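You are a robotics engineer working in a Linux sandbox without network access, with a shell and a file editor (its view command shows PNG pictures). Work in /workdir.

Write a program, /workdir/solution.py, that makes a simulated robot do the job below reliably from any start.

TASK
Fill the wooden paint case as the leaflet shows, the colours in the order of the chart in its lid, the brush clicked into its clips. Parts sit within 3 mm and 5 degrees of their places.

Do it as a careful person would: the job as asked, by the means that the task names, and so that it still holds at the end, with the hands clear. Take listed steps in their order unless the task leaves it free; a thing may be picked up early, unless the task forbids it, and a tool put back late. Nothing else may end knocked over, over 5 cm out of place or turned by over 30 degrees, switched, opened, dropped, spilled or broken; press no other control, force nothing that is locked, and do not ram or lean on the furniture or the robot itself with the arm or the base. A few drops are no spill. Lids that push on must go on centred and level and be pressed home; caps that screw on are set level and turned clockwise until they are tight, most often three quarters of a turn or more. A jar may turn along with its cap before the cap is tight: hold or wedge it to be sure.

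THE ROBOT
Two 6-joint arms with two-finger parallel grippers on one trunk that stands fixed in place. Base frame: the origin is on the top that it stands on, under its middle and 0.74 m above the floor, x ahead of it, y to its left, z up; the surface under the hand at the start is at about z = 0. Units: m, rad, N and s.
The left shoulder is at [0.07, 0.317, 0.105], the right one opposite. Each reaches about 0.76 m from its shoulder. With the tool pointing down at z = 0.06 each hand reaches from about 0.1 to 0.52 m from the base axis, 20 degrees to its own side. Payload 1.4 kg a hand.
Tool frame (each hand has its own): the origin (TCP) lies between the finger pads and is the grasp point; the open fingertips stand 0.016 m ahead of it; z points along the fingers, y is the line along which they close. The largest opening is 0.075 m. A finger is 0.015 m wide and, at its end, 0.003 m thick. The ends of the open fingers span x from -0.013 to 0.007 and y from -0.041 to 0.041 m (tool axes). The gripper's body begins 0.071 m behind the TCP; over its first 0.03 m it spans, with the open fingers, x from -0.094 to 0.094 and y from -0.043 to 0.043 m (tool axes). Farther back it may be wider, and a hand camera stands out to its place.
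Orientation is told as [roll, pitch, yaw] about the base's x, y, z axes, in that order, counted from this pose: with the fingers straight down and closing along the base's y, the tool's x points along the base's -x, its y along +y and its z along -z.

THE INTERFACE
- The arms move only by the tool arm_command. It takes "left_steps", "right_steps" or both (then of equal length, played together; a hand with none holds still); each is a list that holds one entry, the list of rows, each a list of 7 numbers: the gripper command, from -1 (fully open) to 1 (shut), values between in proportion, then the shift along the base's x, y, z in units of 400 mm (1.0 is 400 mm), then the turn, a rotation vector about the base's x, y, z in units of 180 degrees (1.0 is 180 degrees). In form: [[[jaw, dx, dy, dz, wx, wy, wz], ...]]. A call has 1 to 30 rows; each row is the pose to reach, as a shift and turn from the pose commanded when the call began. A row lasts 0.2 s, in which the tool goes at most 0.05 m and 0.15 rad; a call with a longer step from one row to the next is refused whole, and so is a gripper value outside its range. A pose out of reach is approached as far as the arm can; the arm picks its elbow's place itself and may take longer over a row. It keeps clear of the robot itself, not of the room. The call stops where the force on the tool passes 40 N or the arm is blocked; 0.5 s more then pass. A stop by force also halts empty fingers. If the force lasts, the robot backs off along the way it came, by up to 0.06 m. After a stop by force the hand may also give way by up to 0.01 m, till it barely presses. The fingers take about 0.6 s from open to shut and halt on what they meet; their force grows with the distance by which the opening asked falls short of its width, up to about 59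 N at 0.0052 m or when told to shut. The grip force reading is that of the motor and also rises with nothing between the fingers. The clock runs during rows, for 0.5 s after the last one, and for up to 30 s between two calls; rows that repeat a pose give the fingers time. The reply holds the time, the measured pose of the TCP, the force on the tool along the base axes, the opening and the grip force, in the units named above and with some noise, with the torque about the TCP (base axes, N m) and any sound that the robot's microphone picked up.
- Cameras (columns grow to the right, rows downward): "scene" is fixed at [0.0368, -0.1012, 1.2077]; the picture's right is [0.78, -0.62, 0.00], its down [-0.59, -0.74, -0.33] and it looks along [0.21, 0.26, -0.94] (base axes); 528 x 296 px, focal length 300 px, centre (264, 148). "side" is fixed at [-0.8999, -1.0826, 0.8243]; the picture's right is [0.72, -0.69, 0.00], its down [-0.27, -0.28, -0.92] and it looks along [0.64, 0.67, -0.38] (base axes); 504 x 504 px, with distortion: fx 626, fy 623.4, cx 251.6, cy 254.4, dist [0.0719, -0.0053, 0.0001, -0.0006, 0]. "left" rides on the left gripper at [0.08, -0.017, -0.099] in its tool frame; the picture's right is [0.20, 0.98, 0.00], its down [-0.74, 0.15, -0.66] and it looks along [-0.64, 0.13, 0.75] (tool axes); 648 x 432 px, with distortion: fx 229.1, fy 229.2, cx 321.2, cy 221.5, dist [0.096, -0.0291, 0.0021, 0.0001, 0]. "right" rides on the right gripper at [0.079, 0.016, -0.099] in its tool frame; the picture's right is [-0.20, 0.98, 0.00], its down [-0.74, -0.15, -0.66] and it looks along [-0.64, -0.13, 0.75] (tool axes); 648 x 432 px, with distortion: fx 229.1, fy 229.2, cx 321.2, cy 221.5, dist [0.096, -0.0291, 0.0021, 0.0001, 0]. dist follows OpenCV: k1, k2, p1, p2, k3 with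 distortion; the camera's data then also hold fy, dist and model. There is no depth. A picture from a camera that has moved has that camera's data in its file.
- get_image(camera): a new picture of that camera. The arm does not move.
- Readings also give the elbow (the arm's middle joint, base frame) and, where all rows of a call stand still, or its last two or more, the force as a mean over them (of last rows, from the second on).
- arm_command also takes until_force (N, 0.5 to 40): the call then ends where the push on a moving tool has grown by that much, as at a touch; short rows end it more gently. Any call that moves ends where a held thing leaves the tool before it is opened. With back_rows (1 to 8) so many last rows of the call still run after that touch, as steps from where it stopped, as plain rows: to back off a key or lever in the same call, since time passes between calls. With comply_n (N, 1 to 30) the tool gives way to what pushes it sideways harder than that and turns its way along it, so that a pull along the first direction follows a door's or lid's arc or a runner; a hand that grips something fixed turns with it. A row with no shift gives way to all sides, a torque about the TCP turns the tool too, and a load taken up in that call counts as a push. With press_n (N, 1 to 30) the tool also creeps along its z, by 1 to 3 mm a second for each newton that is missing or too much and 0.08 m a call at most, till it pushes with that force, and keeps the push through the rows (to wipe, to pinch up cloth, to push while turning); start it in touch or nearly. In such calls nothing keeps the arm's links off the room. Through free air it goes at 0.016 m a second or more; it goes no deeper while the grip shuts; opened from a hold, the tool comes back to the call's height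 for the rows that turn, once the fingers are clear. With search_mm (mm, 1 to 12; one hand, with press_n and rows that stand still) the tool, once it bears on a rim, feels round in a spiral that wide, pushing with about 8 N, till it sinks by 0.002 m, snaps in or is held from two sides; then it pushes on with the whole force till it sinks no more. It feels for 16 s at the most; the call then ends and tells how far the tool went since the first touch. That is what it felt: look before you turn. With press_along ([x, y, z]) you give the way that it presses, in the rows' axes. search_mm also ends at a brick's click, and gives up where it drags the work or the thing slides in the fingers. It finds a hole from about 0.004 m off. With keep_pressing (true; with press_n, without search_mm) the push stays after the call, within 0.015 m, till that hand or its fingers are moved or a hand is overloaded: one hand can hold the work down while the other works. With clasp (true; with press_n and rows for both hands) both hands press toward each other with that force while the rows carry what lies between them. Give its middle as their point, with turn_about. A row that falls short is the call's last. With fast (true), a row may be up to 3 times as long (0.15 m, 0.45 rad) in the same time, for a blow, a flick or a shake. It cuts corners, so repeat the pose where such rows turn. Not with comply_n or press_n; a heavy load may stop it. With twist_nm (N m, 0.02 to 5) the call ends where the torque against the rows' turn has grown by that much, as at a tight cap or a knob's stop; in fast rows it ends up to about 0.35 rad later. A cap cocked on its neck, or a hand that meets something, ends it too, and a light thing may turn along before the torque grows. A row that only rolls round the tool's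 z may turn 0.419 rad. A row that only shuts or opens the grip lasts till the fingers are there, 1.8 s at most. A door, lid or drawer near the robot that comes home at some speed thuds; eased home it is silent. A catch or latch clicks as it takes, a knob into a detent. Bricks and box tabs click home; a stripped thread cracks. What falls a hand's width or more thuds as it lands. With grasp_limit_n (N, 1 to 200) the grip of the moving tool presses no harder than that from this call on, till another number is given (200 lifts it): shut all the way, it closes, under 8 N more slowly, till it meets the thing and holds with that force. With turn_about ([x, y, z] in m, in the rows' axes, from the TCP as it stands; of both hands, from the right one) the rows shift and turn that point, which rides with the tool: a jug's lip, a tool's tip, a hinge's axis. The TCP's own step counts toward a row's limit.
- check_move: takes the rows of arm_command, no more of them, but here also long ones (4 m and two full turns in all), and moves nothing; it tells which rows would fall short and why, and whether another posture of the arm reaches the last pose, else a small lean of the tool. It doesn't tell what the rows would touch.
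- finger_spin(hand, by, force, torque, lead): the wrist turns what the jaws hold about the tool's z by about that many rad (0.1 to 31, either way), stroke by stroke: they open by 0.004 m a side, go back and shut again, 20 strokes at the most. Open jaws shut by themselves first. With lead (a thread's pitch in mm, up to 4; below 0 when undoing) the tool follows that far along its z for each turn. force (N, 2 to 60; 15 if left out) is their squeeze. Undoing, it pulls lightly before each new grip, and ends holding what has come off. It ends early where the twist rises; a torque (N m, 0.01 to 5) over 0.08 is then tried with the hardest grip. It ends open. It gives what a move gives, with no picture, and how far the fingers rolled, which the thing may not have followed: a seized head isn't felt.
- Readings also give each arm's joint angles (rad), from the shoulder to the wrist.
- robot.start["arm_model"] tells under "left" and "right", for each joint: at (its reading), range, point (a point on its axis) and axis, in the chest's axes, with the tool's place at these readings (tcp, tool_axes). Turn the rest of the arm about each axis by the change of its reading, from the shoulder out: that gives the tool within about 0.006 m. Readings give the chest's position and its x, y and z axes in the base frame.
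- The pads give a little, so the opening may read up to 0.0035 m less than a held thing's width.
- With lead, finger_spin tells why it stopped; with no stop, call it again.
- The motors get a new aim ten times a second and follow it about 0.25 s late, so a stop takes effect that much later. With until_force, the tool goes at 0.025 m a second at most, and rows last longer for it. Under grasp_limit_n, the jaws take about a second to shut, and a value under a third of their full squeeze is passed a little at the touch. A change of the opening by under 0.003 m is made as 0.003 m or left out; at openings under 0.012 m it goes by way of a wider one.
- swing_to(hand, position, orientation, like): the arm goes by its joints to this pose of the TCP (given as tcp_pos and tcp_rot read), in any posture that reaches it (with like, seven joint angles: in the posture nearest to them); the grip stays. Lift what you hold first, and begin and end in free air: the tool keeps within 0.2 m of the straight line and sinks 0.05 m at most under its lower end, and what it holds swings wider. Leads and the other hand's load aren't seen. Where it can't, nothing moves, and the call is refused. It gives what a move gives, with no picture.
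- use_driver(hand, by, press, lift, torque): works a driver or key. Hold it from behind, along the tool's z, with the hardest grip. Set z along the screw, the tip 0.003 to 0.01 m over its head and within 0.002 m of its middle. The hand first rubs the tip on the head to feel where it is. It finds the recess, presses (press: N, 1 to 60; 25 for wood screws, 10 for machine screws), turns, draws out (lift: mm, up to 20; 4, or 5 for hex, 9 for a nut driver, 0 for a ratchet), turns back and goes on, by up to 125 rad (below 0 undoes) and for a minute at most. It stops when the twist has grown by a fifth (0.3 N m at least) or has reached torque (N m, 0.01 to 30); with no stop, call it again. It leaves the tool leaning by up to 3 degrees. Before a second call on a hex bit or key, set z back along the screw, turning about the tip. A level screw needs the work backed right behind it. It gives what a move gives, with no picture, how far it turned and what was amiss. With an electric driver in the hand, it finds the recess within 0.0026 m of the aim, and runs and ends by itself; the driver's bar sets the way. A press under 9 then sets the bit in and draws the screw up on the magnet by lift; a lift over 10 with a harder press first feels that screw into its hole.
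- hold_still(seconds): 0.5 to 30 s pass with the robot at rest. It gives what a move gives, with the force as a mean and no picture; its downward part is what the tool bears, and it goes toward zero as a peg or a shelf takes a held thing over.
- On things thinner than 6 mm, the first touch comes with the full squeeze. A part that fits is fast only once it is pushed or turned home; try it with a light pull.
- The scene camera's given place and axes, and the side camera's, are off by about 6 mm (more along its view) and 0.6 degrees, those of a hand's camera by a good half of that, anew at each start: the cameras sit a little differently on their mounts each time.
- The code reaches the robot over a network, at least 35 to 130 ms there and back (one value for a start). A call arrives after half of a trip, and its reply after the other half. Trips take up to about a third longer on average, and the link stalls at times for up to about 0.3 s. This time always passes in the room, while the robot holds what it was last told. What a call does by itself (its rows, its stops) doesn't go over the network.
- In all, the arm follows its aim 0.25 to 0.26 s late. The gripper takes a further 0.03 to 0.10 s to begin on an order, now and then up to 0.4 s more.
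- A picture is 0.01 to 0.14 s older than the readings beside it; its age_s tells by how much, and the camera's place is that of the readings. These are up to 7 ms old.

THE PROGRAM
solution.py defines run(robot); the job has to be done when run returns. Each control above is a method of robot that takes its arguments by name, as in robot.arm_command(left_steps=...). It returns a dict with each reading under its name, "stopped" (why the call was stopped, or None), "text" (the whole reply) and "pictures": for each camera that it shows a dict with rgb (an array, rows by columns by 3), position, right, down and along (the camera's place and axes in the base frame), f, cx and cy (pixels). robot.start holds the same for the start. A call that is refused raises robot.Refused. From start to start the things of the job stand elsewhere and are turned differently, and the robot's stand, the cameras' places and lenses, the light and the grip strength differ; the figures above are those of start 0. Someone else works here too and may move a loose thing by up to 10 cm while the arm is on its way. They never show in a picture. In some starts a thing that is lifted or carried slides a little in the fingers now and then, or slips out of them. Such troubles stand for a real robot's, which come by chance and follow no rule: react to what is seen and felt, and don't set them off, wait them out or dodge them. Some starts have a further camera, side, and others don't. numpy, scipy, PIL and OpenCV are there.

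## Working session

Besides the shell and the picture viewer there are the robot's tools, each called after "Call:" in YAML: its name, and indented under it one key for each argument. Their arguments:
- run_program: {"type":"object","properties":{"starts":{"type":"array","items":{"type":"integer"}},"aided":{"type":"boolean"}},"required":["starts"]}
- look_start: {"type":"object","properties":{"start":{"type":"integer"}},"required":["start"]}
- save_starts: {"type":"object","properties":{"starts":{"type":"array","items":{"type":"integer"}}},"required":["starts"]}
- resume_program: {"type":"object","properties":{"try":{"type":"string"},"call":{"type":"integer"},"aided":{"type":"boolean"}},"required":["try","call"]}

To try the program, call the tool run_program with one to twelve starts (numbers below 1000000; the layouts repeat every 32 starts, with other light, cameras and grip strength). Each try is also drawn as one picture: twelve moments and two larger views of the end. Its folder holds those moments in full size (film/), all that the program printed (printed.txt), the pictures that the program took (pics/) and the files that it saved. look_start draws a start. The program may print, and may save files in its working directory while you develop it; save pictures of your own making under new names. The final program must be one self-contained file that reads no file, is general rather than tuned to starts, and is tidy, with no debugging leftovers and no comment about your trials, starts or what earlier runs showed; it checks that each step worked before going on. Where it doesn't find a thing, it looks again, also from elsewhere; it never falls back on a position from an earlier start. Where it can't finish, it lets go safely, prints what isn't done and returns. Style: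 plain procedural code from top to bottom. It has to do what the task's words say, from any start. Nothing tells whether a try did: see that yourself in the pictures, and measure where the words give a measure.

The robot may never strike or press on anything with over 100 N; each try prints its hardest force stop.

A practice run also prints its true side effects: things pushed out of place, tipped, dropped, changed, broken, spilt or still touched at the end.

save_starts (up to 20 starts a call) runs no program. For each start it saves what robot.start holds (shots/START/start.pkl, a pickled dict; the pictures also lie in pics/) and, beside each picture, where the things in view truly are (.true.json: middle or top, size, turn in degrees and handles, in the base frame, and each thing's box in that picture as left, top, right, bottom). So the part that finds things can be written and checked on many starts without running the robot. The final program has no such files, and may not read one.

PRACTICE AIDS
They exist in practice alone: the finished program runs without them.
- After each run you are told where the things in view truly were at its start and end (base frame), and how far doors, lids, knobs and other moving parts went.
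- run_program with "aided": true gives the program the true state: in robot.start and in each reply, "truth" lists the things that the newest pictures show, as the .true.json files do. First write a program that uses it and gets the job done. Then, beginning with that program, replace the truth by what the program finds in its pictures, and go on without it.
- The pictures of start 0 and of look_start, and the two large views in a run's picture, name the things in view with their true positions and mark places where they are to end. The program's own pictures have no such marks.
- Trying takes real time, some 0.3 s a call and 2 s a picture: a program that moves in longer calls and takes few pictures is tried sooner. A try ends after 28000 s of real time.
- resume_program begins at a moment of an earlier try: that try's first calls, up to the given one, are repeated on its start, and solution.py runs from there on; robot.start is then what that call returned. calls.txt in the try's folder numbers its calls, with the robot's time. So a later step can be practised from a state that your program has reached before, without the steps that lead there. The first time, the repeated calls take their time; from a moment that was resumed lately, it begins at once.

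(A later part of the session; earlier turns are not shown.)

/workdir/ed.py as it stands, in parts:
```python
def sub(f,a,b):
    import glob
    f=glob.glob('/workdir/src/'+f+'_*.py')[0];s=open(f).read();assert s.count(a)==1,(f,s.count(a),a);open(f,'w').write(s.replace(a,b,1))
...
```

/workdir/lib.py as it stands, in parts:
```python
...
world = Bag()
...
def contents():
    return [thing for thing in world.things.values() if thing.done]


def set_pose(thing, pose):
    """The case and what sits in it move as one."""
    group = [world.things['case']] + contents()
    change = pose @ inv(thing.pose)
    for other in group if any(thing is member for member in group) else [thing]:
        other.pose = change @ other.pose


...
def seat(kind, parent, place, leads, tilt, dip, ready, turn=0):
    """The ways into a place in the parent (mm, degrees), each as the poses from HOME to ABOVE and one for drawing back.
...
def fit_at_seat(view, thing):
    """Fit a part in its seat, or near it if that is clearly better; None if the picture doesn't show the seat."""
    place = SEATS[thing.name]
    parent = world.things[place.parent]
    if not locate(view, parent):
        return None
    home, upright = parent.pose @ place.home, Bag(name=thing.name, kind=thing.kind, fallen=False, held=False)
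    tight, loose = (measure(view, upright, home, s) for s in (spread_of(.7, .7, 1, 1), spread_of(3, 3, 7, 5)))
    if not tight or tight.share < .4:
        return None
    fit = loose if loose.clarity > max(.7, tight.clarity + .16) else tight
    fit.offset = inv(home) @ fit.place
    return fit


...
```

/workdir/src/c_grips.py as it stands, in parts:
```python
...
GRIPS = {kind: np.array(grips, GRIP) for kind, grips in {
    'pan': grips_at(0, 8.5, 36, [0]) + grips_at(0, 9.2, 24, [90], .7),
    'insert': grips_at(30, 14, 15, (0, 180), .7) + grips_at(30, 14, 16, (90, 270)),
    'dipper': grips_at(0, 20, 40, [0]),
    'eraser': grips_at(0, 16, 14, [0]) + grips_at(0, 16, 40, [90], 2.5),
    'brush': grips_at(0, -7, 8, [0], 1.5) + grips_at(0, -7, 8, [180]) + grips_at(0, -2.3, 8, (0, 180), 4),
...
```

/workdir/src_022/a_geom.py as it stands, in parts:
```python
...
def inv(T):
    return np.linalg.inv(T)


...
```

View /workdir/v/a.png

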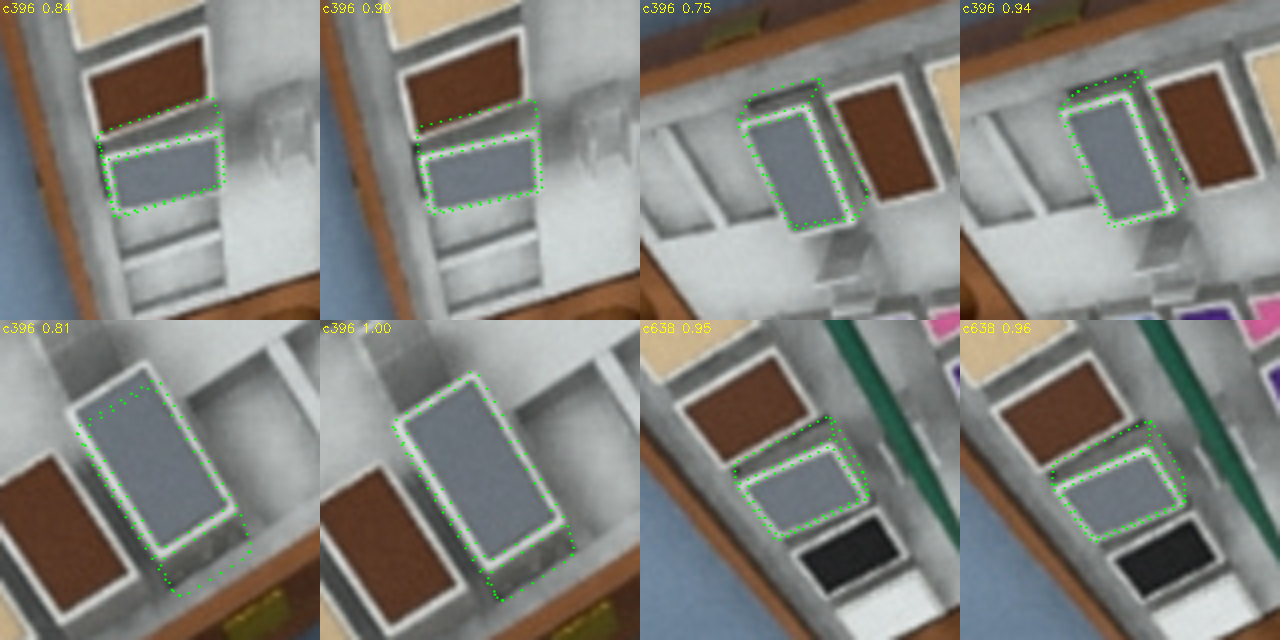

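```bash
cd /workdir; cat ed.py; cat > z3.py <<'E'
from ed import *
sub('j','''    """Fit a part in its seat, or near it if that is clearly better; None if the picture doesn't show the seat."""
''','''    """Fit a part in its seat, or near it if that is clearly better; None if the picture doesn't show the seat.

    A part that fell there does not get the benefit of the doubt.
    """
''')
sub('j','''    fit = loose if loose.clarity > max(.7, tight.clarity + .16) else tight
''','''    askew = loose.support > tight.support if thing.fallen else loose.clarity > max(.7, tight.clarity + .16)
    fit = loose if askew else tight
''')
sub('h','''def set_pose(thing, pose):
    """The case and what sits in it move as one."""
    group = [world.things['case']] + contents()
    change = pose @ inv(thing.pose)
    for other in group if any(thing is member for member in group) else [thing]:
        other.pose = change @ other.pose
''','''def fell_into_case(thing):
    case = world.things['case']
    loose = thing.kind in GRIPS and thing.last is not None and thing.pose is not None and not thing.held
    return loose and (np.abs((inv(case.pose) @ thing.pose)[:2, 3]) < [.142, .07]).all()


def set_pose(thing, pose):
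    """The case and what is in it move as one."""
    case, change, group = world.things['case'], pose @ inv(thing.pose), [thing]
    if (thing is case or thing.done) and case.pose is not None:
        group = [other for other in world.things.values() if other is case or other.done or fell_into_case(other)]
    for other in group:
        other.pose = change @ other.pose
''')
E
python3 z3.py; cat src/a_geom.py src/b_shapes.py src/c_grips.py
```

```text
def sub(f,a,b):
    import glob
    f=glob.glob('/workdir/src/'+f+'_*.py')[0];s=open(f).read();assert s.count(a)==1,(f,s.count(a),a);open(f,'w').write(s.replace(a,b,1))
def cut(f,a,b,new):
    import glob
    f=glob.glob('/workdir/src/'+f+'_*.py')[0];s=open(f).read();i=s.index(a);j=s.index(b,i+1) if b else len(s);open(f,'w').write(s[:i]+new+s[j:])
"""Fill the paint case: insert, pans in the chart's order, dippers, eraser, brush.

The arms read their own pose only roughly, so the program first looks over the table
with both hand cameras and calibrates the arms on what it sees. Each part is then
picked up, lined up over its place by sight, lowered, let go and checked.
Lengths are in metres, except in the tables marked as millimetres.
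"""
from types import SimpleNamespace as Bag

import cv2
import numpy as np
from scipy.optimize import linear_sum_assignment
from scipy.sparse.csgraph import dijkstra
from scipy.spatial import ConvexHull
from scipy.spatial.transform import Rotation

MM = 1e-3
DEG = np.pi / 180
RANDOM = np.random.default_rng(0)


# ---------------------------------------------------------------- poses (4 x 4, also in stacks)

def motion(d):
    """Pose from a shift and a rotation vector."""
    d = np.asarray(d, float)
    T = np.zeros(d.shape[:-1] + (4, 4))
    T[..., :3, :3] = Rotation.from_rotvec(d[..., 3:].reshape(-1, 3)).as_matrix().reshape(d.shape[:-1] + (3, 3))
    T[..., :3, 3] = d[..., :3]
    T[..., 3, 3] = 1
    return T


def twist(T):
    """Shift and rotation vector of a pose."""
    turn = Rotation.from_matrix(T[..., :3, :3].reshape(-1, 3, 3)).as_rotvec()
    return np.concatenate([T[..., :3, 3], turn.reshape(T.shape[:-2] + (3,))], -1)


def shift(x, y, z):
    T = np.zeros(np.broadcast(x, y, z).shape + (4, 4)) + np.eye(4)
    T[..., 0, 3], T[..., 1, 3], T[..., 2, 3] = x, y, z
    return T


def along(way, distance):
    return shift(*np.moveaxis(way * distance, -1, 0))


def spin(axis, angle):
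    T = np.zeros(np.shape(angle) + (4, 4)) + np.eye(4)
    i, j = (axis + 1) % 3, (axis + 2) % 3
    T[..., i, i] = T[..., j, j] = np.cos(angle)
    T[..., j, i] = np.sin(angle)
    T[..., i, j] = -T[..., j, i]
    return T


def flat(x, y, yaw, z=0.):
    return shift(x, y, z) @ spin(2, yaw)


def heading(T):
    return np.arctan2(T[..., 1, 0], T[..., 0, 0])


def tilt_of(T):
    return np.arccos(np.clip(T[..., 2, 2], -1, 1))


def level(pose, z=0.):
    return flat(pose[0, 3], pose[1, 3], heading(pose), z)


def settled(pose):
    """A pose that is all but level on one of its faces is made so."""
    axis = pose[:3, np.abs(pose[2, :3]).argmax()]
    error = np.cross(axis * np.sign(axis[2]), [0, 0, 1])
    return pose @ motion(np.r_[0, 0, 0, error @ pose[:3, :3]]) if norm(error) < 4 * DEG else pose


def inv(T):
    return np.linalg.inv(T)


def apply(T, points):
    return np.asarray(points, float) @ np.swapaxes(T[..., :3, :3], -1, -2) + T[..., None, :3, 3]


def norm(v):
    return np.linalg.norm(v, axis=-1)


def grid(*axes):
    return np.stack(np.meshgrid(*axes, indexing='ij'), -1).reshape(-1, len(axes))


# ---------------------------------------------------------------- the arms

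DOWN = spin(1, np.pi)
FLANGE = shift(-.044, 0, -.1663) @ DOWN
JOINTS = [(shift(0, 0, .105), 2, 1), (shift(.02, 0, 0), 1, 1), (shift(0, 0, .264) @ spin(1, -np.pi / 2), 1, 1),
          (shift(.245, 0, .06) @ spin(1, -np.pi / 2), 1, 1), (shift(0, 0, -.074), 0, -1), (np.eye(4), 2, -1)]
LOWER = np.array([-2.5, -1.45, .5, -1.5, -1.3, -2.03])
UPPER = np.array([2.5, 2., 3., 1.52, 1.3, 2.03])
MASSES = [(1, [0, 0, .132], 1.3), (2, [.1225, 0, .03], .9), (3, [0, 0, 0], .4), (5, [0, 0, -.056], .9)]
STIFFNESS = np.array([80, 80, 80, 10, 10, 10])
FRICTION = np.array([.1, .28, .2, .15, .2, .1]) * DEG
FULL_OPEN = .075


def links(base, q):
    """Frames of the six links and of the tool."""
    frames = [base]
    for k, (offset, axis, sign) in enumerate(JOINTS):
        frames.append(frames[-1] @ offset @ spin(axis, sign * q[..., k]))
    return frames[1:] + [frames[-1] @ FLANGE]


def joints_for(base, tool):
    """Joint angles that give a tool pose. Out of reach, the elbow comes out past its limit and the rest as near as can be."""
    wrist = inv(base @ JOINTS[0][0]) @ tool @ inv(FLANGE)
    yaw = np.arctan2(wrist[..., 1, 3], wrist[..., 0, 3])
    M = spin(2, -yaw) @ wrist
    pitch = np.arctan2(M[..., 0, 2], M[..., 2, 2])
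    x, z = M[..., 0, 3] + .074 * np.sin(pitch) - .02, M[..., 2, 3] + .074 * np.cos(pitch)
    upper, fore = .264, np.hypot(.245, .06)
    bend = np.arccos(np.clip((x * x + z * z - upper ** 2 - fore ** 2) / (2 * upper * fore), -1, 1))
    crook = np.arctan2(.06, .245)
    elbow, bend = bend + crook, np.maximum(bend, LOWER[2] - .01 - crook)
    shoulder = np.arctan2(x, z) - np.arctan2(fore * np.sin(bend), upper + fore * np.cos(bend))
    return np.stack([yaw, shoulder, elbow, pitch + np.pi - shoulder - bend - crook,
                     np.arcsin(np.clip(M[..., 1, 2], -1, 1)), -np.arctan2(M[..., 1, 0], M[..., 1, 1])], -1)


def gravity(q):
    """Torque of the arm's own weight about each joint."""
    frames = links(np.eye(4), q)
    torque = np.zeros(q.shape)
    for link, centre, mass in MASSES:
        c = apply(frames[link], [centre])[..., 0, :]
        for k in range(link + 1):
            _, axis, sign = JOINTS[k]
            torque[..., k] -= 9.81 * mass * sign * np.cross(frames[k][..., :3, axis], c - frames[k][..., :3, 3])[..., 2]
    return torque


def give(q, force):
    """How far the soft joints have to be commanded on for the finger pads to push with this force."""
    frames = links(np.eye(4), q)
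    pads = apply(frames[-1], [[0, 0, .012]])[0]
    return np.array([sign * np.cross(pads - frame[:3, 3], force) @ frame[:3, axis]
                     for frame, (_, axis, sign) in zip(frames, JOINTS)]) / STIFFNESS


# An arm's calibration: joint offsets, joint flex, joint play, place of the base, place of the camera.
CALIBRATION_SPREAD = np.r_[[.03] * 6, [.006] * 6, [.002] * 6, .001, .001, .003, .02, .02, 1e-4, [.004] * 3, [.005] * 3]


def joint_errors(cal, torque, way):
    """By how much the joints truly stand off their readings; way is the base joint's last direction."""
    side = np.tanh(torque / .05)
    side[..., 0] = way
    return cal[..., :6] + cal[..., 6:12] * torque + cal[..., 12:18] * side


def true_base(arm):
    return arm.base @ motion(arm.cal[18:24])


def true_tool(arm, q):
    return links(true_base(arm), q + joint_errors(arm.cal, gravity(q), arm.way))[-1]


def readings_for(arm, tool):
    """Joint readings at which the tool truly has this pose."""
    q = joints_for(true_base(arm), tool)
    return q - joint_errors(arm.cal, gravity(q - arm.cal[:6]), arm.way)


# ---------------------------------------------------------------- shapes for keeping clear (mm)

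def block(x, y, z, rounding=0, pose=np.eye(4)):
    """A box given by its three ranges, with its upright edges rounded."""
    span = np.array([x, y, z]) * MM
    return pose @ shift(*span.mean(1)), np.ptp(span, axis=1) / 2, rounding * MM


LID = shift(0, 76 * MM, 28 * MM) @ spin(0, -15 * DEG)
SHEET = spin(1, 30 * DEG)
MAST = shift(0, 0, 75 * MM) @ spin(1, -19 * DEG)
BLOCKS = {
    'case': [block((-148, 148), (-76, -70), (0, 26)), block((-148, 148), (70, 78), (0, 28)),
             block((-148, -142), (-76, 76), (0, 26)), block((142, 148), (-76, 76), (0, 26)),
             block((78, 148), (-76, 76), (0, 20)), block((-148, 148), (-76, 76), (0, 6.5)),
             block((-148, 148), (20, 24), (0, 153), pose=LID),
             block((-148, 148), (0, 24), (0, 6), pose=LID), block((-148, 148), (0, 24), (146, 153), pose=LID),
             block((-148, -142), (0, 24), (0, 153), pose=LID), block((142, 148), (0, 24), (0, 153), pose=LID)],
    'insert': [block((-109.4, 109.4), (-69.4, 69.4), (0, 10)),
               block((-38, -22), (-7.5, 7.5), (10, 31)), block((22, 38), (-7.5, 7.5), (10, 31))],
    'pan': [block((-12, 12), (-18, 18), (0, 16))],
    'dipper': [block((-20, 20), (-20, 20), (0, 34), 20)],
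    'eraser': [block((-20, 20), (-7, 7), (0, 26))],
    'brush': [block((-85, 85), (-4, 4), (-4, 4))],
    'rest': [block((-38, 38), (-15, 15), (0, 6)), block((-37, -26), (-15, 15), (0, 16)),
             block((26, 37), (-15, 15), (0, 16))],
    'leaflet': [block((-3, 60), (-215, 215), (0, 340), pose=SHEET), block((50, 200), (-215, 215), (0, 90)),
                block((100, 200), (-215, 215), (0, 180))],
    'stand': [block((-55, 55), (-55, 55), (0, 60), 55), block((-38, 38), (-38, 38), (0, 125), 38),
              block((-35, 35), (-35, 35), (0, 520), 35, MAST), block((-220, -50), (-80, 80), (530, 750)),
              block((15, 105), (195, 405), (0, 12)), block((15, 105), (-405, -195), (0, 12)),
              block((15, 105), (255, 345), (0, 140), 45), block((15, 105), (-345, -255), (0, 140), 45)],
}

FINGER = np.array([[x, y, -h, .3 + .035 * (h + 16)]
                   for h in (-16, -12, -8, -4, 0, 6, 12, 20, 29, 38, 46, 52, 62)
                   for x in np.linspace(np.interp(h, [-16, 0, 20, 37, 46, 52], [-5, -17, -32, -47, -62, -96]),
                                        np.interp(h, [-16, 20, 55], [7.3, 8, 11]), 4)
                   for y in (0, np.interp(h, [-16, 12, 38, 50], [2.6, 7, 17.4, 21]))]) * MM
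PALM = np.array([[x, y, -77, 10] for x in (-87, -67, -47, -26, -5) for y in (-36, -12, 12, 36)]
                + [[-78, y, -98, 20] for y in (-12, 12)] + [[-44, 0, -h, 34] for h in (108, 130, 152, 174, 196)]) * MM
CAMERA_BALLS = np.array([[86, -17, -107, 18]] + [[x, -x / 5, x / 9 - 119, 10] for x in range(-6, 75, 13)]) * MM
LINK_BALLS = {1: np.array([[0, 0, z, 52] for z in (125, 170, 215, 264)]) * MM,
              2: np.array([[x, 0, 60, 46] for x in (40, 80, 120, 160, 200, 245)]) * MM,
              3: np.array([[0, 0, -74, 40], [62, 0, -74, 43], [55, 0, -25, 38]]) * MM}


def finger_points(width):
    finger = FINGER + np.multiply.outer(width, [[0, .5, 0, 0]])
    return np.concatenate([finger * [1, -1, 1, 1], finger], -2)


def surface_points(kind):
    points = []
    for pose, half, rounding in BLOCKS[kind]:
        p = grid(*[np.linspace(-h, h, 2 + int(h / .011)) for h in half])
        if rounding:
            p[:, :2] *= np.minimum(1, rounding / (norm(p[:, :2]) + 1e-9))[:, None]
        points.append(apply(pose, p))
    return np.vstack(points)


def placed(kind, pose):
    return [(pose @ T, half, rounding) for T, half, rounding in BLOCKS[kind]]


def as_balls(points):
    return np.concatenate([points, 0 * points[..., :1]], -1)


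def distances(balls, blocks, horizon=.03):
    """Least distance of each set of balls (x, y, z, radius) from the blocks, up to a horizon."""
    every = balls.reshape(-1, 4)
    x, y, z, radius = np.ascontiguousarray(every.T)
    least = np.full(len(every), horizon)
    for pose, half, rounding in blocks:
        extent = np.abs(pose[:3, :3]) @ half + horizon
        near = np.flatnonzero(np.abs(x - pose[0, 3]) - radius < extent[0])
        near = near[(np.abs(y[near] - pose[1, 3]) - radius[near] < extent[1])
                    & (z[near] - pose[2, 3] - radius[near] < extent[2])]
        d = np.abs((every[near, :3] - pose[:3, 3]) @ pose[:3, :3]) - half + [rounding, rounding, 0]
        side = np.hypot(np.maximum(d[:, 0], 0), np.maximum(d[:, 1], 0)) + np.minimum(d[:, :2].max(1), 0) - rounding
        gap = np.hypot(np.maximum(side, 0), np.maximum(d[:, 2], 0)) + np.minimum(np.maximum(side, d[:, 2]), 0)
        least[near] = np.minimum(least[near], gap - radius[near])
    return least.reshape(balls.shape[:-1]).min(-1)


def arm_balls(arm, q, width, load=None):
    """Balls that cover the links, the hand, and the fingers with the points of their load."""
    frames = links(true_base(arm), q + joint_errors(arm.cal, gravity(q), arm.way))

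    def carried(frame, balls):
        centres = apply(frame, balls[..., :3])
        return np.concatenate([centres, np.broadcast_to(balls[..., 3:], centres.shape[:-1] + (1,))], -1)

    hand = np.vstack([PALM, CAMERA_BALLS * [1, arm.side, 1, 1]])
    tips = carried(frames[-1], finger_points(width))
    if load is not None:
        tips = np.concatenate([tips, carried(frames[-1], as_balls(load))], -2)
    return np.concatenate([carried(frames[k], b) for k, b in LINK_BALLS.items()], -2), carried(frames[-1], hand), tips


BASES = [block((12, 108), (y - 118, y + 118), (0, 64)) for y in (-300, 300)]


def own_room(arm, body, hand, tips):
    """How far the hand is from where the robot refuses to move it: near its bases, its shoulder and its upper arm."""
    outer = np.concatenate([hand, tips[:, ::5]], -2)
    room = distances(outer, BASES, .06)
    outer[:, len(PALM):hand.shape[1], 3] -= .016
    shoulder = norm(outer[..., :3] - arm.base[:3, 3] - [0, 0, .114]) - .081
    upper_arm = norm(outer[:, None, :, :3] - body[:, :4, None, :3]).min(1) - .06
    return np.minimum(room, (np.minimum(shoulder, upper_arm) - outer[..., 3]).min(1)) - arm.caution


def clearance(arm, q, width, blocks, load=None, floor=0.):
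    """Room that is left at each posture; negative if it collides or passes a joint limit."""
    room, width = np.full(len(q), -1.), np.broadcast_to(width, len(q))
    valid = np.flatnonzero(((q >= LOWER) & (q <= UPPER)).all(-1))
    for k in range(0, len(valid), 500):
        part = valid[k:k + 500]
        body, hand, tips = arm_balls(arm, q[part], width[part], load)
        balls = np.concatenate([body, hand, tips], -2)
        room[part] = np.minimum.reduce([distances(balls, blocks), own_room(arm, body, hand, tips),
                                        (balls[:, 4:, 2] - balls[:, 4:, 3]).min(-1) - floor])
    return room


# ---------------------------------------------------------------- ways to hold the parts

TIP = np.array([[7, 0, 16], [-5, 0, 16], [-17, 0, 0]]) * MM
LEANS = np.array([0, 8, -8, 16, -16, 24, -24, 32, -32, 40, -40, 48, -48]) * DEG
GRIP = np.dtype([('pose', float, (4, 4)), ('width', float), ('cost', float)])


def lean_cost(lean):
    """Leaning makes a grip less sure, most of all toward the camera, which then sees the work edge-on."""
    return (lean / (30 * DEG)) ** 2 * np.where(lean < 0, 1.3, 1)


def grips_at(x, lowest, width, yaws, cost=0.):
    """Grips round the point x on a part's axis, leaning about the closing line (mm)."""
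    grips = []
    for yaw, lean in grid(np.array(yaws) * DEG, LEANS):
        T = spin(2, yaw) @ spin(1, lean) @ DOWN
        pad = apply(T, [[0, 0, 12 * MM]])[0]
        pose = shift(x * MM - pad[0], -pad[1], lowest * MM - apply(T, TIP)[:, 2].min()) @ T
        grips.append((pose, width * MM, cost + lean_cost(lean)))
    return grips


def rough_grips(kind, off_centre=0):
    """Grips from any side that hold a part just well enough to set it down elsewhere; off centre, 1 is at its end."""
    _, half, rounding = BLOCKS[kind][0]
    yaw, lean, roll = grid(np.arange(0, 1 if rounding else 180, 15), np.arange(-48, 61, 12), np.arange(-24, 25, 6)).T * DEG
    T = spin(2, yaw) @ spin(0, roll) @ spin(1, lean) @ DOWN
    s, c = np.abs(np.sin(yaw)) + 1e-9, np.abs(np.cos(yaw)) + 1e-9
    width = 2 * np.min([half[0] * s + half[1] * c, (half[0] + .012 * c) / s, (half[1] + .012 * s) / c], 0)
    width = width * np.cos(roll) + .008 * np.abs(np.sin(roll))
    rise = (width + .008) / 2 * np.abs(np.sin(roll))
    height = np.maximum(.001 + rise, 2 * half[2] - .012 - rise)
    offset = off_centre * (half[0] * c + half[1] * s - .7 * rounding)
    pad = apply(T, [[0, 0, .012]])[:, 0] + offset[:, None] * np.c_[np.cos(yaw), np.sin(yaw), 0 * yaw]
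    grips = np.zeros(len(T), GRIP)
    grips['pose'] = shift(-pad[:, 0], -pad[:, 1], height - apply(T, TIP)[..., 2].min(1)) @ T
    grips['width'], grips['cost'] = width, (lean / .5) ** 2 + (roll / .15) ** 2 + 6 * s * c
    return grips[(height + rise < 2 * half[2] - .004) & (abs(off_centre) * s * c < .25)]


def hooking_grips():
    """The hand, far out and turned on its side, with its shut fingertips past the far edge of a pan's top."""
    yaw, lean, roll, past = grid(np.arange(2.5, 180, 5) * DEG, np.arange(57, 67, 3) * DEG, [-np.pi / 2, np.pi / 2], [7, 4, 1]).T
    T = spin(2, yaw) @ spin(1, lean) @ spin(2, roll) @ DOWN
    out = -np.minimum(12 / np.abs(np.cos(yaw)), 18 / np.sin(yaw)) - past
    grips = np.zeros(len(T), GRIP)
    grips['pose'] = shift(out * np.cos(yaw) * MM, out * np.sin(yaw) * MM, .016) @ T @ shift(0, 0, -.016)
    grips['cost'] = 16 - .6 * past
    return grips


GRIPS = {kind: np.array(grips, GRIP) for kind, grips in {
    'pan': grips_at(0, 8.5, 36, [0]) + grips_at(0, 9.2, 24, [90], .7),
    'insert': grips_at(30, 14, 15, (0, 180), .7) + grips_at(30, 14, 16, (90, 270)),
    'dipper': grips_at(0, 20, 40, [0]),
    'eraser': grips_at(0, 16, 14, [0]) + grips_at(0, 16, 40, [90], 2.5),
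    'brush': grips_at(0, -7, 8, [0], 1.5) + grips_at(0, -7, 8, [180]) + grips_at(0, -2.3, 8, (0, 180), 4),
}.items()}
# The turns that leave a part looking the same, and how hard it is held (N).
HALF_TURNS = spin(2, np.array([0, np.pi]))
TURNS = {'pan': HALF_TURNS, 'insert': HALF_TURNS, 'eraser': HALF_TURNS,
         'dipper': spin(2, np.arange(0, 360, 15) * DEG), 'brush': spin(0, LEANS[:11])}
SQUEEZE = {'pan': 35, 'insert': 35, 'dipper': 30, 'eraser': 20, 'brush': 40}

SMALL = ('pan', 'dipper', 'eraser')


def grounded(kind, turned):
    """A small part in these orientations, with its middle over the origin and its lowest point on the table."""
    points = apply(turned, surface_points(kind))
    middle = points.mean(-2)
    return shift(-middle[..., 0], -middle[..., 1], -points[..., 2].min(-1)) @ turned


def tipped(kind, in_hand):
    """The orientations that a held part takes as the tool leans, and what is left to do if it is let go in them.

    It topples onto the face that its middle is over. From a side it takes one more turn, from upside down two.
    """
    turned = spin(1, LEANS) @ DOWN @ in_hand[..., None, :, :]
    up = turned[..., 2, :3] / BLOCKS[kind][0][1]
    if kind == 'dipper':
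        up = np.stack([norm(up[..., :2]), 0 * up[..., 0], up[..., 2]], -1)
    turns = np.where(np.abs(up).argmax(-1) < 2, 1, 2 * (up[..., 2] < 0) * (kind != 'eraser'))
    _, second, first = np.moveaxis(np.sort(np.abs(up)), -1, 0)
    return turned, 15 * turns + 14 * (second / first) ** 2 + lean_cost(LEANS) + 6 * (LEANS > .6)


def fallen_grips(thing):
    """Grips round the middle of a part that has fallen over, across whichever of its faces stand upright."""
    middle, half, _ = BLOCKS[thing.kind][0]
    middle = (thing.pose @ middle)[:3, 3]
    heights = apply(thing.pose, surface_points(thing.kind))[:, 2]
    lines = zip(thing.pose[:3, :3].T, 2 * half)
    if thing.kind == 'dipper':
        across = np.cross(thing.pose[:3, 2], [0, 0, 1]) + [1e-6, 0, 0]
        lines = [(across / norm(across), 2 * half[0])]
    grips = []
    for line, width in lines:
        for y, lean in [(sign * line, lean) for sign in (1, -1) for lean in LEANS if abs(line[2]) < .6]:
            T = spin(2, np.arctan2(-y[0], y[1])) @ spin(0, np.arcsin(y[2])) @ spin(1, lean) @ DOWN
            T = shift(*middle - apply(T, [[0, 0, 12 * MM]])[0]) @ T
            tip = apply(T, TIP)[:, 2].min()
            cost = .6 * (lean_cost(lean) + tipped(thing.kind, inv(T) @ thing.pose)[1].min())
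            for height in np.arange(max(tip, heights.min() + 3 * MM), heights.max() - 7 * MM, 4 * MM):
                grips.append((inv(thing.pose) @ shift(0, 0, height - tip) @ T, width, cost + 300 * (height - tip)))
    return np.array(grips, GRIP)
```

```bash
cd /workdir; cat src/d_move.py src/e_view.py src/i_plan.py; cat mk.sh
```

```text
# ---------------------------------------------------------------- moving

world = Bag()


class Trouble(Exception):
    """A step did not go as planned."""


def read_tool(reply, name):
    turn = Rotation.from_euler('xyz', reply[name + '_tcp_rot']).as_rotvec()
    return motion(np.r_[reply[name + '_tcp_pos'], turn]) @ DOWN


def note(reply):
    world.heard += str(reply.get('heard', ''))
    for arm in world.arms:
        q = joints_for(arm.base, read_tool(reply, arm.name))
        arm.way = np.clip(arm.way + (q[0] - arm.q[0]) / (.1 * DEG), -1, 1)
        arm.q, arm.width = q, reply[arm.name + '_grip_width']
        arm.force = np.array(reply[arm.name + '_contact_force'])
    return reply


def swing(arm, q):
    """Go a short way by the joints; this also sets the commanded posture afresh."""
    T = links(arm.base, q)[-1]
    angles = Rotation.from_matrix((T @ DOWN)[:3, :3]).as_euler('xyz')
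    note(world.robot.swing_to(hand=arm.name, position=T[:3, 3].tolist(), orientation=angles.tolist()))
    arm.aim = q


def play(arm, postures, opening=None, **options):
    """Command these postures, a row each."""
    if arm.astray:
        arm.astray = False
        swing(arm, np.clip(arm.q, LOWER, UPPER))
    if opening is not None:
        arm.opening = float(np.clip(opening, 0, FULL_OPEN))
    for k in range(0, len(postures), 30):
        part = np.array(postures[k:k + 30])
        start, tools = links(arm.base, arm.aim)[-1], links(arm.base, part)[-1]
        rows = np.c_[np.full(len(part), 1 - 2 * arm.opening / FULL_OPEN), (tools - start)[:, :3, 3] / .4,
                     twist(tools @ inv(start))[:, 3:] / np.pi]
        reply = note(world.robot.arm_command(**{arm.name + '_steps': [rows.tolist()]}, **options))
        for step in np.diff(np.vstack([arm.aim, part]), axis=0):
            arm.drag = np.clip(arm.drag + step, -FRICTION, FRICTION)
        arm.aim = part[-1]
        fell_short = 'out of reach' in reply['text']
        if reply['stopped'] or fell_short:
            arm.aim, arm.astray = arm.q, True
            arm.caution += .004 * ("robot's body" in reply['text'])
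            if arm.held and 'left the tool' in str(reply['stopped']):
                arm.width = 0.
            raise Trouble(f"the {arm.name} arm {reply['stopped'] or 'fell short'}")
    return reply


def eased(arm, a, b, pace=.04):
    """Postures from a to b that start and end gently, at most pace metres a row."""
    tools = links(arm.base, np.linspace(a, b, 21))[-1]
    steps = twist(inv(tools[:-1]) @ tools[1:])
    rows = int(20 * max(norm(steps[:, :3]).max() / pace, norm(steps[:, 3:]).max() / (3.3 * pace)) * np.pi / 2) + 1
    return list(a + (b - a) * (.5 - .5 * np.cos(np.linspace(0, np.pi, rows + 1)[1:, None])))


def standing(skip=()):
    """Blocks of the robot's stand and of all things whose places are known."""
    return BLOCKS['stand'] + [b for name, thing in world.things.items() if name not in skip and thing.pose is not None
                              for b in placed(thing.kind, thing.pose)]


def obstacles(arm, skip=()):
    """What an arm has to keep clear of while the other one is folded aside."""
    other = shift(.05, -.29 * arm.side, 0)
    walls = [block((0, 400), (-2000, 2000), (0, 2000), pose=spin(2, angle) @ shift(distance, 0, 0))
             for angle, distance in zip(WALL_ANGLES, world.table_reach)]
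    return standing(skip) + walls + [block((-65, 65), (-65, 65), (0, 480), 65, other),
                                            block((-130, 130), (-130, 130), (200, 520), 130, other)]


WALL_ANGLES = np.arange(-60, 31, 7.5) * DEG
WALL_NORMALS = np.array([np.cos(WALL_ANGLES), np.sin(WALL_ANGLES)])
JOINT_WEIGHTS = np.array([1, 1, .8, .5, .5, .25])


def waypoints(arm, ends, count):
    """Random postures: some with the tool drawn up or back from either end, the others raised anywhere in between."""
    tools = links(arm.base, ends)[-1][np.arange(count // 2) % 2]
    size, back = RANDOM.uniform(.01, .18, (len(tools), 1)), RANDOM.uniform(0, 1, (len(tools), 1))
    jolt = size * RANDOM.normal(size=(len(tools), 6)) * [.3, .3, .2, 1.5, 1.5, 2.5]
    drawn = joints_for(arm.base, along((1 - back) * [0, 0, 1] - back * tools[:, :3, 2], size) @ tools @ motion(jolt))
    share, spread = np.clip(RANDOM.uniform(-.7, 1.7, (count, 1)), 0, 1), RANDOM.uniform(.05, .9, (count, 1))
    raised = ends[0] + share * (ends[1] - ends[0])
    raised += spread * (RANDOM.normal(size=(count, 6)) * [.3, .3, .3, .3, .2, .5] + [0, -.8, 0, 0, 0, 0])
    return np.clip(np.vstack([drawn, raised]), LOWER + .03, UPPER - .03)


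def route(arm, goal, room):
    """Postures that lead to the goal in straight legs; room(q) tells the clearance. None if no way is found."""
    ends = np.array([np.clip(arm.aim, LOWER, UPPER), goal])
    end_room = np.minimum(room(ends), .015) - .002

    def lack(q):
        away = norm((q[:, None] - ends) * JOINT_WEIGHTS)
        return np.minimum(wanted, (end_room + .04 * away).min(1)) - room(q)

    for count, wanted in ((0, .015), (100, .015), (200, .011), (300, .007)):
        nodes = waypoints(arm, ends, count) if count else ends[:0]
        nodes = np.vstack([ends, nodes[lack(nodes) < 0]])
        spots = nodes * JOINT_WEIGHTS
        legs = spots - spots[:, None]
        cost, checked = norm(legs) ** 1.3 + .15, np.eye(len(nodes), dtype=bool)
        for _ in range(1 + count):
            length, before = dijkstra(cost, indices=1, return_predecessors=True)
            if np.isinf(length[0]):
                break
            path = [0]
            while path[-1] != 1:
                path.append(before[path[-1]])
            for i, j in zip(path, path[1:]):
                if not checked[i, j]:
                    q = np.linspace(nodes[i], nodes[j], 3 + int(norm(legs[i, j]) / .02))[1:-1]
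                    lacking = lack(q)
                    if lacking.max() > 0:
                        # Other legs that pass close by the same spot will be blocked as well.
                        to_spot = q[lacking.argmax()] * JOINT_WEIGHTS - spots[:, None]
                        share = np.clip((to_spot * legs).sum(2) / (norm(legs) ** 2 + 1e-9), 0, 1)
                        radius = min(.01 + 4 * min(lacking.max(), .04), .4 * norm(to_spot[:2]).min() + 1e-4)
                        cost[(norm(to_spot - share[..., None] * legs) < radius) & ~checked] = np.inf
                        break
                    checked[i, j] = checked[j, i] = True
            else:
                return list(nodes[path[1:]])
    return None


def room_for(arm, floor=.035):
    """Clearance for travel. Until the tall things are known, the hand keeps high and near its base."""
    blocks = obstacles(arm, skip=[arm.held and arm.held.name])
    load = apply(arm.held.in_hand, surface_points(arm.held.kind)) if arm.held else None
    case = world.things['case']
    if world.surveyed and case.pose is not None or not floor:
        return lambda q: clearance(arm, q, arm.width, blocks, load, floor)
    if case.last is not None:
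        blocks = blocks + placed('case', case.last)
    return lambda q: np.minimum(clearance(arm, q, arm.width, blocks, load, floor=.175),
                                .37 - norm((links(arm.base, q)[-1] - arm.base)[:, :2, 3]))


def note_sag(arm, weight):
    """At rest in free air, learn how far the joints stand off their command, friction aside."""
    arm.sag = arm.sag + weight * (np.clip(arm.aim - arm.q - arm.drag, -.03, .03) - arm.sag)


def park(arm):
    if not arm.parked:
        travel(arm, np.array([1.1 * arm.side, -.42, 1.72, 1.45, 0, 0]))
        arm.parked = True


def travel(arm, goal, opening=None):
    if arm.parked:
        for other in world.arms:
            park(other)
    path = route(arm, goal, room_for(arm))
    if path is None:
        raise Trouble(f'no free way for the {arm.name} arm')
    arm.parked = False
    play(arm, [q for a, b in zip([arm.aim] + path, path) for q in eased(arm, a, b)] + path[-1:], opening)
    note_sag(arm, .8)


def set_up_arms(robot):
    world.robot, world.arms, world.heard = robot, [], ''
    for name, side in (('left', 1), ('right', -1)):
        mount = inv(read_tool(robot.start, name)) @ camera_pose(robot.start['pictures'][name])
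        world.arms.append(Bag(name=name, side=side, base=shift(.06, .3 * side, 0), mount=mount, cal=np.zeros(30), way=0,
                              q=np.zeros(6), sag=np.zeros(6), drag=np.zeros(6), opening=FULL_OPEN,
                              held=None, parked=False, astray=False, caution=0.))
    note(robot.start)
    for arm in world.arms:
        arm.aim = arm.q


def wake_up():
    """Raise the arms clear of everything on the table and fold them aside."""
    for arm in world.arms:
        swing(arm, np.clip(arm.q - [0, .42, 0, 0, 0, 0], LOWER + .05, UPPER - .05))
    for arm in world.arms:
        park(arm)


# ---------------------------------------------------------------- pictures

def camera_pose(picture):
    u, _, vt = np.linalg.svd(np.array([picture['right'], picture['down'], picture['along']], float).T)
    T = shift(*picture['position'])
    T[:3, :3] = u @ vt
    return T


def true_mount(arm):
    return arm.mount @ motion(arm.cal[24:])


def as_view(picture, arm=None):
    view = Bag(arm=arm, rgb=np.ascontiguousarray(picture['rgb'], np.uint8), pose=camera_pose(picture), slip=np.zeros(6),
               focal=np.array([picture['f'], picture.get('fy', picture['f'])]),
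               centre=np.array([picture['cx'], picture['cy']]), lens=np.array(picture.get('dist', np.zeros(5)), float))
    if arm:
        view.q = joints_for(arm.base, view.pose @ inv(arm.mount))
        view.torque, view.way, view.width = gravity(view.q), arm.way, arm.width
        view.pose = true_tool(arm, view.q) @ true_mount(arm)
    view.mask = open_area(view)
    sort_colours(view)
    return view


def hidden(eyes, points, blocks):
    """Whether a block stands between each eye and each point."""
    covered = np.zeros((len(eyes), len(points)), bool)
    for pose, half, _ in blocks:
        a, b = apply(inv(pose), eyes)[:, None], apply(inv(pose), points)
        t = (np.array([-half, half])[:, None, None] - a) / (b - a + 1e-12)
        enter, leave = t.min(0).max(-1), t.max(0).min(-1)
        covered |= (enter < leave) & (enter < 1) & (leave > 0)
    return covered


def sight_quality(cameras, points, blocks=()):
    """How well each camera pose shows each point of the table, from 0 to 1."""
    P = apply(inv(cameras), points)
    x, y = np.abs(P[..., 0]) / np.maximum(P[..., 2], 1e-3), P[..., 1] / np.maximum(P[..., 2], 1e-3)
    inside = (P[..., 2] > .05) & (x < 1.1) & (y > -.75) & ((y < -.22) | (x > .75) & (y < .3))
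    steep = (cameras[:, None, 2, 3] - points[:, 2]) / norm(P)
    quality = inside * np.clip((steep - .45) / .3, 0, 1) * np.minimum(1, (.36 / norm(P)) ** 3)
    return quality * ~hidden(cameras[:, :3, 3], points, blocks)


def tall_blocks(but=None):
    things = [world.things[name] for name in ('case', 'leaflet') if name != but]
    return [b for thing in things if thing.pose is not None for b in placed(thing.kind, thing.pose)]


def best_outlooks(arm, points, weights):
    """Free postures from which the hand camera sees most of the points, with their scores."""
    q = RANDOM.uniform([-1.8, -.6, .6, .3, -.7, -1.95], [1.8, 1.2, 2.4, 1.48, .7, 1.95], (6000, 6))
    tools = true_tool(arm, q)
    keep = (tools[:, 2, 3] > .07) & (tools[:, 2, 3] < .3) & (tools[:, 0, 3] > .08)
    q, cameras = q[keep], tools[keep] @ true_mount(arm)
    wanted = weights > .01 * weights.max()
    points, weights = points[wanted], weights[wanted]
    order = np.argsort(-np.concatenate([sight_quality(part, points) @ weights for part in np.array_split(cameras, 8)]))[:700]
    order = order[room_for(arm)(q[order]) > .015][:200]
    scores = sight_quality(cameras[order], points, tall_blocks()) @ weights
    scores *= 1 - .05 * norm((q[order] - arm.aim) * JOINT_WEIGHTS)
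    return [(scores[k], arm, q[order[k]]) for k in np.argsort(-scores)[:3]]


UNSEEN, TABLE, PALE, WOOD, PINK, GREEN, OTHER = range(7)


def tints(rgb):
    """Warmth, greenness and brightness on a log scale."""
    L = np.log(rgb + 8)
    return np.stack([L[..., 0] - L[..., 2], L[..., 1] - (L[..., 0] + L[..., 2]) / 2, L[..., 1]], -1)


def sort_colours(view):
    """Label the pixels by their colour, taken relative to the table: the bluest large area."""
    rgb = np.float32(view.rgb)
    tint = tints(cv2.blur(rgb, (2, 2)) / 2 + cv2.blur(rgb, (2, 2), anchor=(0, 0)) / 2)
    plain = tint[(view.mask > 0) & (np.abs(tint[..., 1]) < .12) & (tint[..., 2] > 4.3)]
    earlier = [v.table for v in world.views if v.arm is view.arm]
    view.table = np.median(earlier, 0) if earlier else np.array([-.3, .02, 4.95])
    if len(plain) > 5000:
        table = np.median(plain[np.abs(plain[:, 0] - np.percentile(plain[:, 0], 12)) < .06], 0)
        if len(earlier) < 4 or abs(table[0] - view.table[0]) < .13:
            view.table = table
    warm, green, bright = np.moveaxis(tint - view.table, -1, 0)
    view.labels = np.uint8(np.select(
        [view.mask == 0, (np.abs(warm) < .12) & (np.abs(green) < .07) & (bright > -1.), green > .22 + np.maximum(warm, 0),
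         (np.abs(warm - .6) < .15) & (np.abs(green + .25) < .085), warm > .48,
         (warm > .12) & (np.abs(green) < .09) & (bright > -.25)],
        [UNSEEN, TABLE, GREEN, PINK, WOOD, PALE], OTHER))


def extend_table(view):
    """The wall stands at the table's edge, so the arms keep within the table as far as it has been seen."""
    table = cv2.morphologyEx(np.uint8(view.labels == TABLE), cv2.MORPH_OPEN, np.ones((5, 5), np.uint8))
    _, parts, stats, _ = cv2.connectedComponentsWithStats(table)
    spots = np.argwhere(((stats[:, 4] > .25 * stats[1:, 4].max(initial=1))[parts] * table)[::2, ::2])[:, ::-1] * 2.
    if len(spots):
        points, steep = on_level(view, spots, 0)
        reach = points[steep > .45, :2] @ WALL_NORMALS
        world.table_reach = np.maximum(world.table_reach, reach.max(0, initial=0))



# ---------------------------------------------------------------- planning how a part gets to its place

HOVER = .035
PICK_GAP, PLACE_GAP, SLACK = .008, .002, .002
CASE_PLAY = .042  # how far the case may end from where it stood
LIFTS = np.array([0, .01, .022, HOVER])
HOME, AGAINST, DIPPED, READY, ABOVE = range(5)


def seat(kind, parent, place, leads, tilt, dip, ready, turn=0):
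    """The ways into a place in the parent (mm, degrees), each as the poses from HOME to ABOVE and one for drawing back.

    The places have hardly any play. So a part comes down short of its place with its leading end
    tilted in, slides on until that end meets the wall, and levels out along that wall.
    """
    stages = np.array([[.5, 0, 0], [1.5, dip, 1], [-3, dip, 1], [-3, ready, 1], [-3, HOVER / MM, 1], [0, 25, 0]])
    stages = shift(stages[:, 0] * MM * (tilt > 0), 0, stages[:, 1] * MM) @ spin(1, stages[:, 2] * tilt * DEG)
    home = flat(place[0] * MM, place[1] * MM, 0, place[2] * MM)
    return Bag(parent=parent, home=home @ spin(2, turn * DEG), leads=np.repeat(leads, len(TURNS[kind])) * DEG,
               paths=np.array([home @ spin(2, lead * DEG) @ stages @ spin(2, (turn - lead) * DEG) @ same
                               for lead in leads for same in TURNS[kind]]))


SEATS = {'insert': seat('insert', 'case', (-32.3, 0, 6.5), [180], 1, 12, 25),
         **{name: seat('pan', 'insert', (x, y, 4), (90, 270), 8, 3.7, 12) for name, (x, y) in zip(CHART, WELLS)},
         'first dipper': seat('dipper', 'case', (110, 46, 7.6), (0, 90, 180, 270), 11, 11.3, 19),
         'second dipper': seat('dipper', 'case', (110, -2, 7.6), (0, 90, 180, 270), 11, 11.3, 19),
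         'eraser': seat('eraser', 'case', (110, -50, 7.6), (0, 180), 8, 9.4, 18),
         'brush': seat('brush', 'insert', (0, 0, 28), [0], 0, 6, 11, turn=180)}


def strain(arm, tools, widths, blocks, slack=0.):
    """Cost of each series of tool poses: it rises near obstacles and joint limits, and is infinite beyond them."""
    widths = np.broadcast_to(widths, tools.shape[:-3])
    cost = np.zeros(widths.shape)
    for stage in np.moveaxis(tools, -3, 0):
        live = np.isfinite(cost)
        q = readings_for(arm, stage[live])
        room, margin = clearance(arm, q, widths[live], blocks), np.minimum(q - LOWER, UPPER - q).min(-1)
        here = 3 * np.exp(-np.maximum(room, -slack) / .002) + 3 * np.exp(-np.abs(margin) / .04) + np.abs(q[:, 4])
        cost[live] = np.maximum(cost[live], np.where((room > -slack) & (margin > .02 * (not slack)), here, np.inf))
    return cost


def ways_out(tools):
    """Straight up, or back along the fingers."""
    return np.stack([np.broadcast_to([0., 0., 1.], tools.shape[:-2] + (3,)), -tools[..., :3, 2]])


def pick_costs(arm, thing, poses, grips, blocks, slack=0.):
    """Costs of picking the part up, by way out, pose, turn and grip; and the tool poses."""
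    tools = poses[:, None, None] @ TURNS[thing.kind][:, None] @ grips['pose']
    series = along(ways_out(tools)[..., None, :], LIFTS[:, None]) @ tools[..., None, :, :]
    return strain(arm, series, grips['width'] + PICK_GAP, blocks, slack) + grips['cost'], tools


def put_costs(arm, paths, grips, blocks, slack=0.):
    """Costs of following each path with each grip."""
    return strain(arm, paths[:, None] @ grips['pose'][:, None], grips['width'] + PLACE_GAP, blocks, slack)


def seat_paths(thing):
    place = SEATS[thing.name]
    return world.things[place.parent].pose @ place.paths


def seat_costs(arm, thing):
    return put_costs(arm, seat_paths(thing), GRIPS[thing.kind], obstacles(arm, [thing.name])).min(0)


def free_spots(thing):
    """Paths down to some free spots of the table, and what it costs to take the part on from each to its seat."""
    reach = np.min([norm(CELLS - arm.base[:3, 3]) for arm in world.arms], 0)
    cells = RANDOM.permutation(CELLS[(reach > .17) & (reach < .45) & (CELLS[:, 0] > .12) & (np.abs(CELLS[:, 1]) < .5)])
    yaws = np.arange(0, {'dipper': 1, 'brush': 360}.get(thing.kind, 180), 30) * DEG
    poses = flat(cells[:, :1], cells[:, 1:2], yaws, .004 * (thing.kind == 'brush'))
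    points = apply(poses, surface_points(thing.kind))
    blocks = standing([thing.name]) + [block((-160, 160), (-135, 0), (0, 30), pose=world.things['case'].pose)]
    room = distances(as_balls(points), blocks)
    poses = poses.reshape(-1, 4, 4)[np.argsort(-room.ravel(), kind='stable')[:min((room > .012).sum(), 20 * len(yaws))]]
    onward = 40 + 100 * norm((poses - seat_paths(thing)[0, HOME])[:, :2, 3])
    for arm in world.arms:
        to_seat = seat_costs(arm, thing)
        useful = np.argsort(to_seat + GRIPS[thing.kind]['cost'])[:min(8, np.isfinite(to_seat).sum())]
        if len(useful) and len(poses):
            cost = pick_costs(arm, thing, poses, GRIPS[thing.kind][useful], obstacles(arm, [thing.name]))[0]
            onward = np.minimum(onward, (cost + to_seat[useful]).min((0, 2, 3)))
    return shift(0, 0, LIFTS) @ poses[:, None], onward


def best_pick(thing, grips, later_costs, slack=0.):
    """The cheapest way to pick the part up, given what it costs to go on with each grip; None if there is none."""
    best, pose = None, settled(thing.pose)
    pose = shift(0, 0, max(0, -apply(pose, surface_points(thing.kind))[:, 2].min())) @ pose
    for arm in world.arms:
        cost, tools = pick_costs(arm, thing, pose[None], grips, obstacles(arm, [thing.name]), slack)
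        for hold in thing.holds_tried:
            cost += 1.5 * np.exp(-((grips['pose'] - hold)[:, :3, :3] ** 2).sum((1, 2)) / .1)
        least = cost.min((0, 1, 2))
        useful = np.argsort(least)[:min(30, np.isfinite(least).sum())]
        if len(useful):
            cost = cost[..., useful] + later_costs(arm, useful)
            way, _, turn, k = np.unravel_index(cost.argmin(), cost.shape)
            if cost.min() < (best.cost if best else np.inf):
                tool = tools[0, turn, useful[k]]
                best = Bag(arm=arm, cost=cost.min(), hold=inv(pose) @ tool, grip=grips[useful[k]], way=ways_out(tool)[way])
    return best


def plan_drag(thing):
    """How to draw a pan nearer that is too far out to be gripped; None if that isn't called for or can't be done."""
    way = min([(arm.base - thing.pose)[:3, 3] * [1, 1, 0] for arm in world.arms], key=norm)
    poses = along(way / norm(way), np.linspace(0, .06, 4)[:, None]) @ level(thing.pose)
    if thing.kind != 'pan' or thing.fallen or norm(way) < .66 or not vacant(poses, thing.name).all():
        return None
    grips = hooking_grips()

    def on_the_way(arm, useful):
        return pick_costs(arm, thing, poses, grips[useful], obstacles(arm, [thing.name]))[0].min(0).max(0) - grips['cost'][useful]

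    pick = best_pick(thing, grips, on_the_way)
    return pick and Bag(**vars(pick), pull=(poses[-1] - poses[0])[:3, 3])


def plan_pick(thing, direct=True):
    """Take the part straight to its seat if that is easy enough, or else to a spot where it can be gripped anew."""
    if thing.fallen:
        pick = best_pick(thing, fallen_grips(thing), lambda arm, useful: 0)
        return pick and Bag(**vars(pick), spots=free_spots(thing))
    grips = GRIPS[thing.kind]
    pick = best_pick(thing, grips, lambda arm, useful: seat_costs(arm, thing)[useful]) if direct else None
    if pick:
        pick.spots = None
        if pick.cost < 7:
            return pick
    paths, onward = free_spots(thing)

    def by_spot(arm, useful):
        put = put_costs(arm, (paths[:, None] @ TURNS[thing.kind][:, None]).reshape(-1, len(LIFTS), 4, 4), grips[useful],
                        obstacles(arm, [thing.name]))
        return (put + np.repeat(onward, len(TURNS[thing.kind]))[:, None]).min(0, initial=np.inf) + 3

    detour = best_pick(thing, grips, by_spot)
    for off_centre in (0, .5, -.5, .85, -.85):
        if not pick and not detour and thing.kind in SMALL:
            grips = rough_grips(thing.kind, off_centre)
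            detour = best_pick(thing, grips, by_spot)
    if not pick and not detour and thing.kind == 'brush' and thing.last is not None:
        detour = best_pick(thing, grips, by_spot, slack=.008)  # it has rolled up against something: wedge a finger in
    if detour and (not pick or detour.cost < pick.cost):
        pick, pick.spots = detour, (paths, onward)
    return pick
#!/bin/bash
cd /workdir; cat src/[a-z]_*.py > lib.py; cat lib.py "$@" > solution.py; python3 -m pyflakes solution.py 2>/dev/null | head
```

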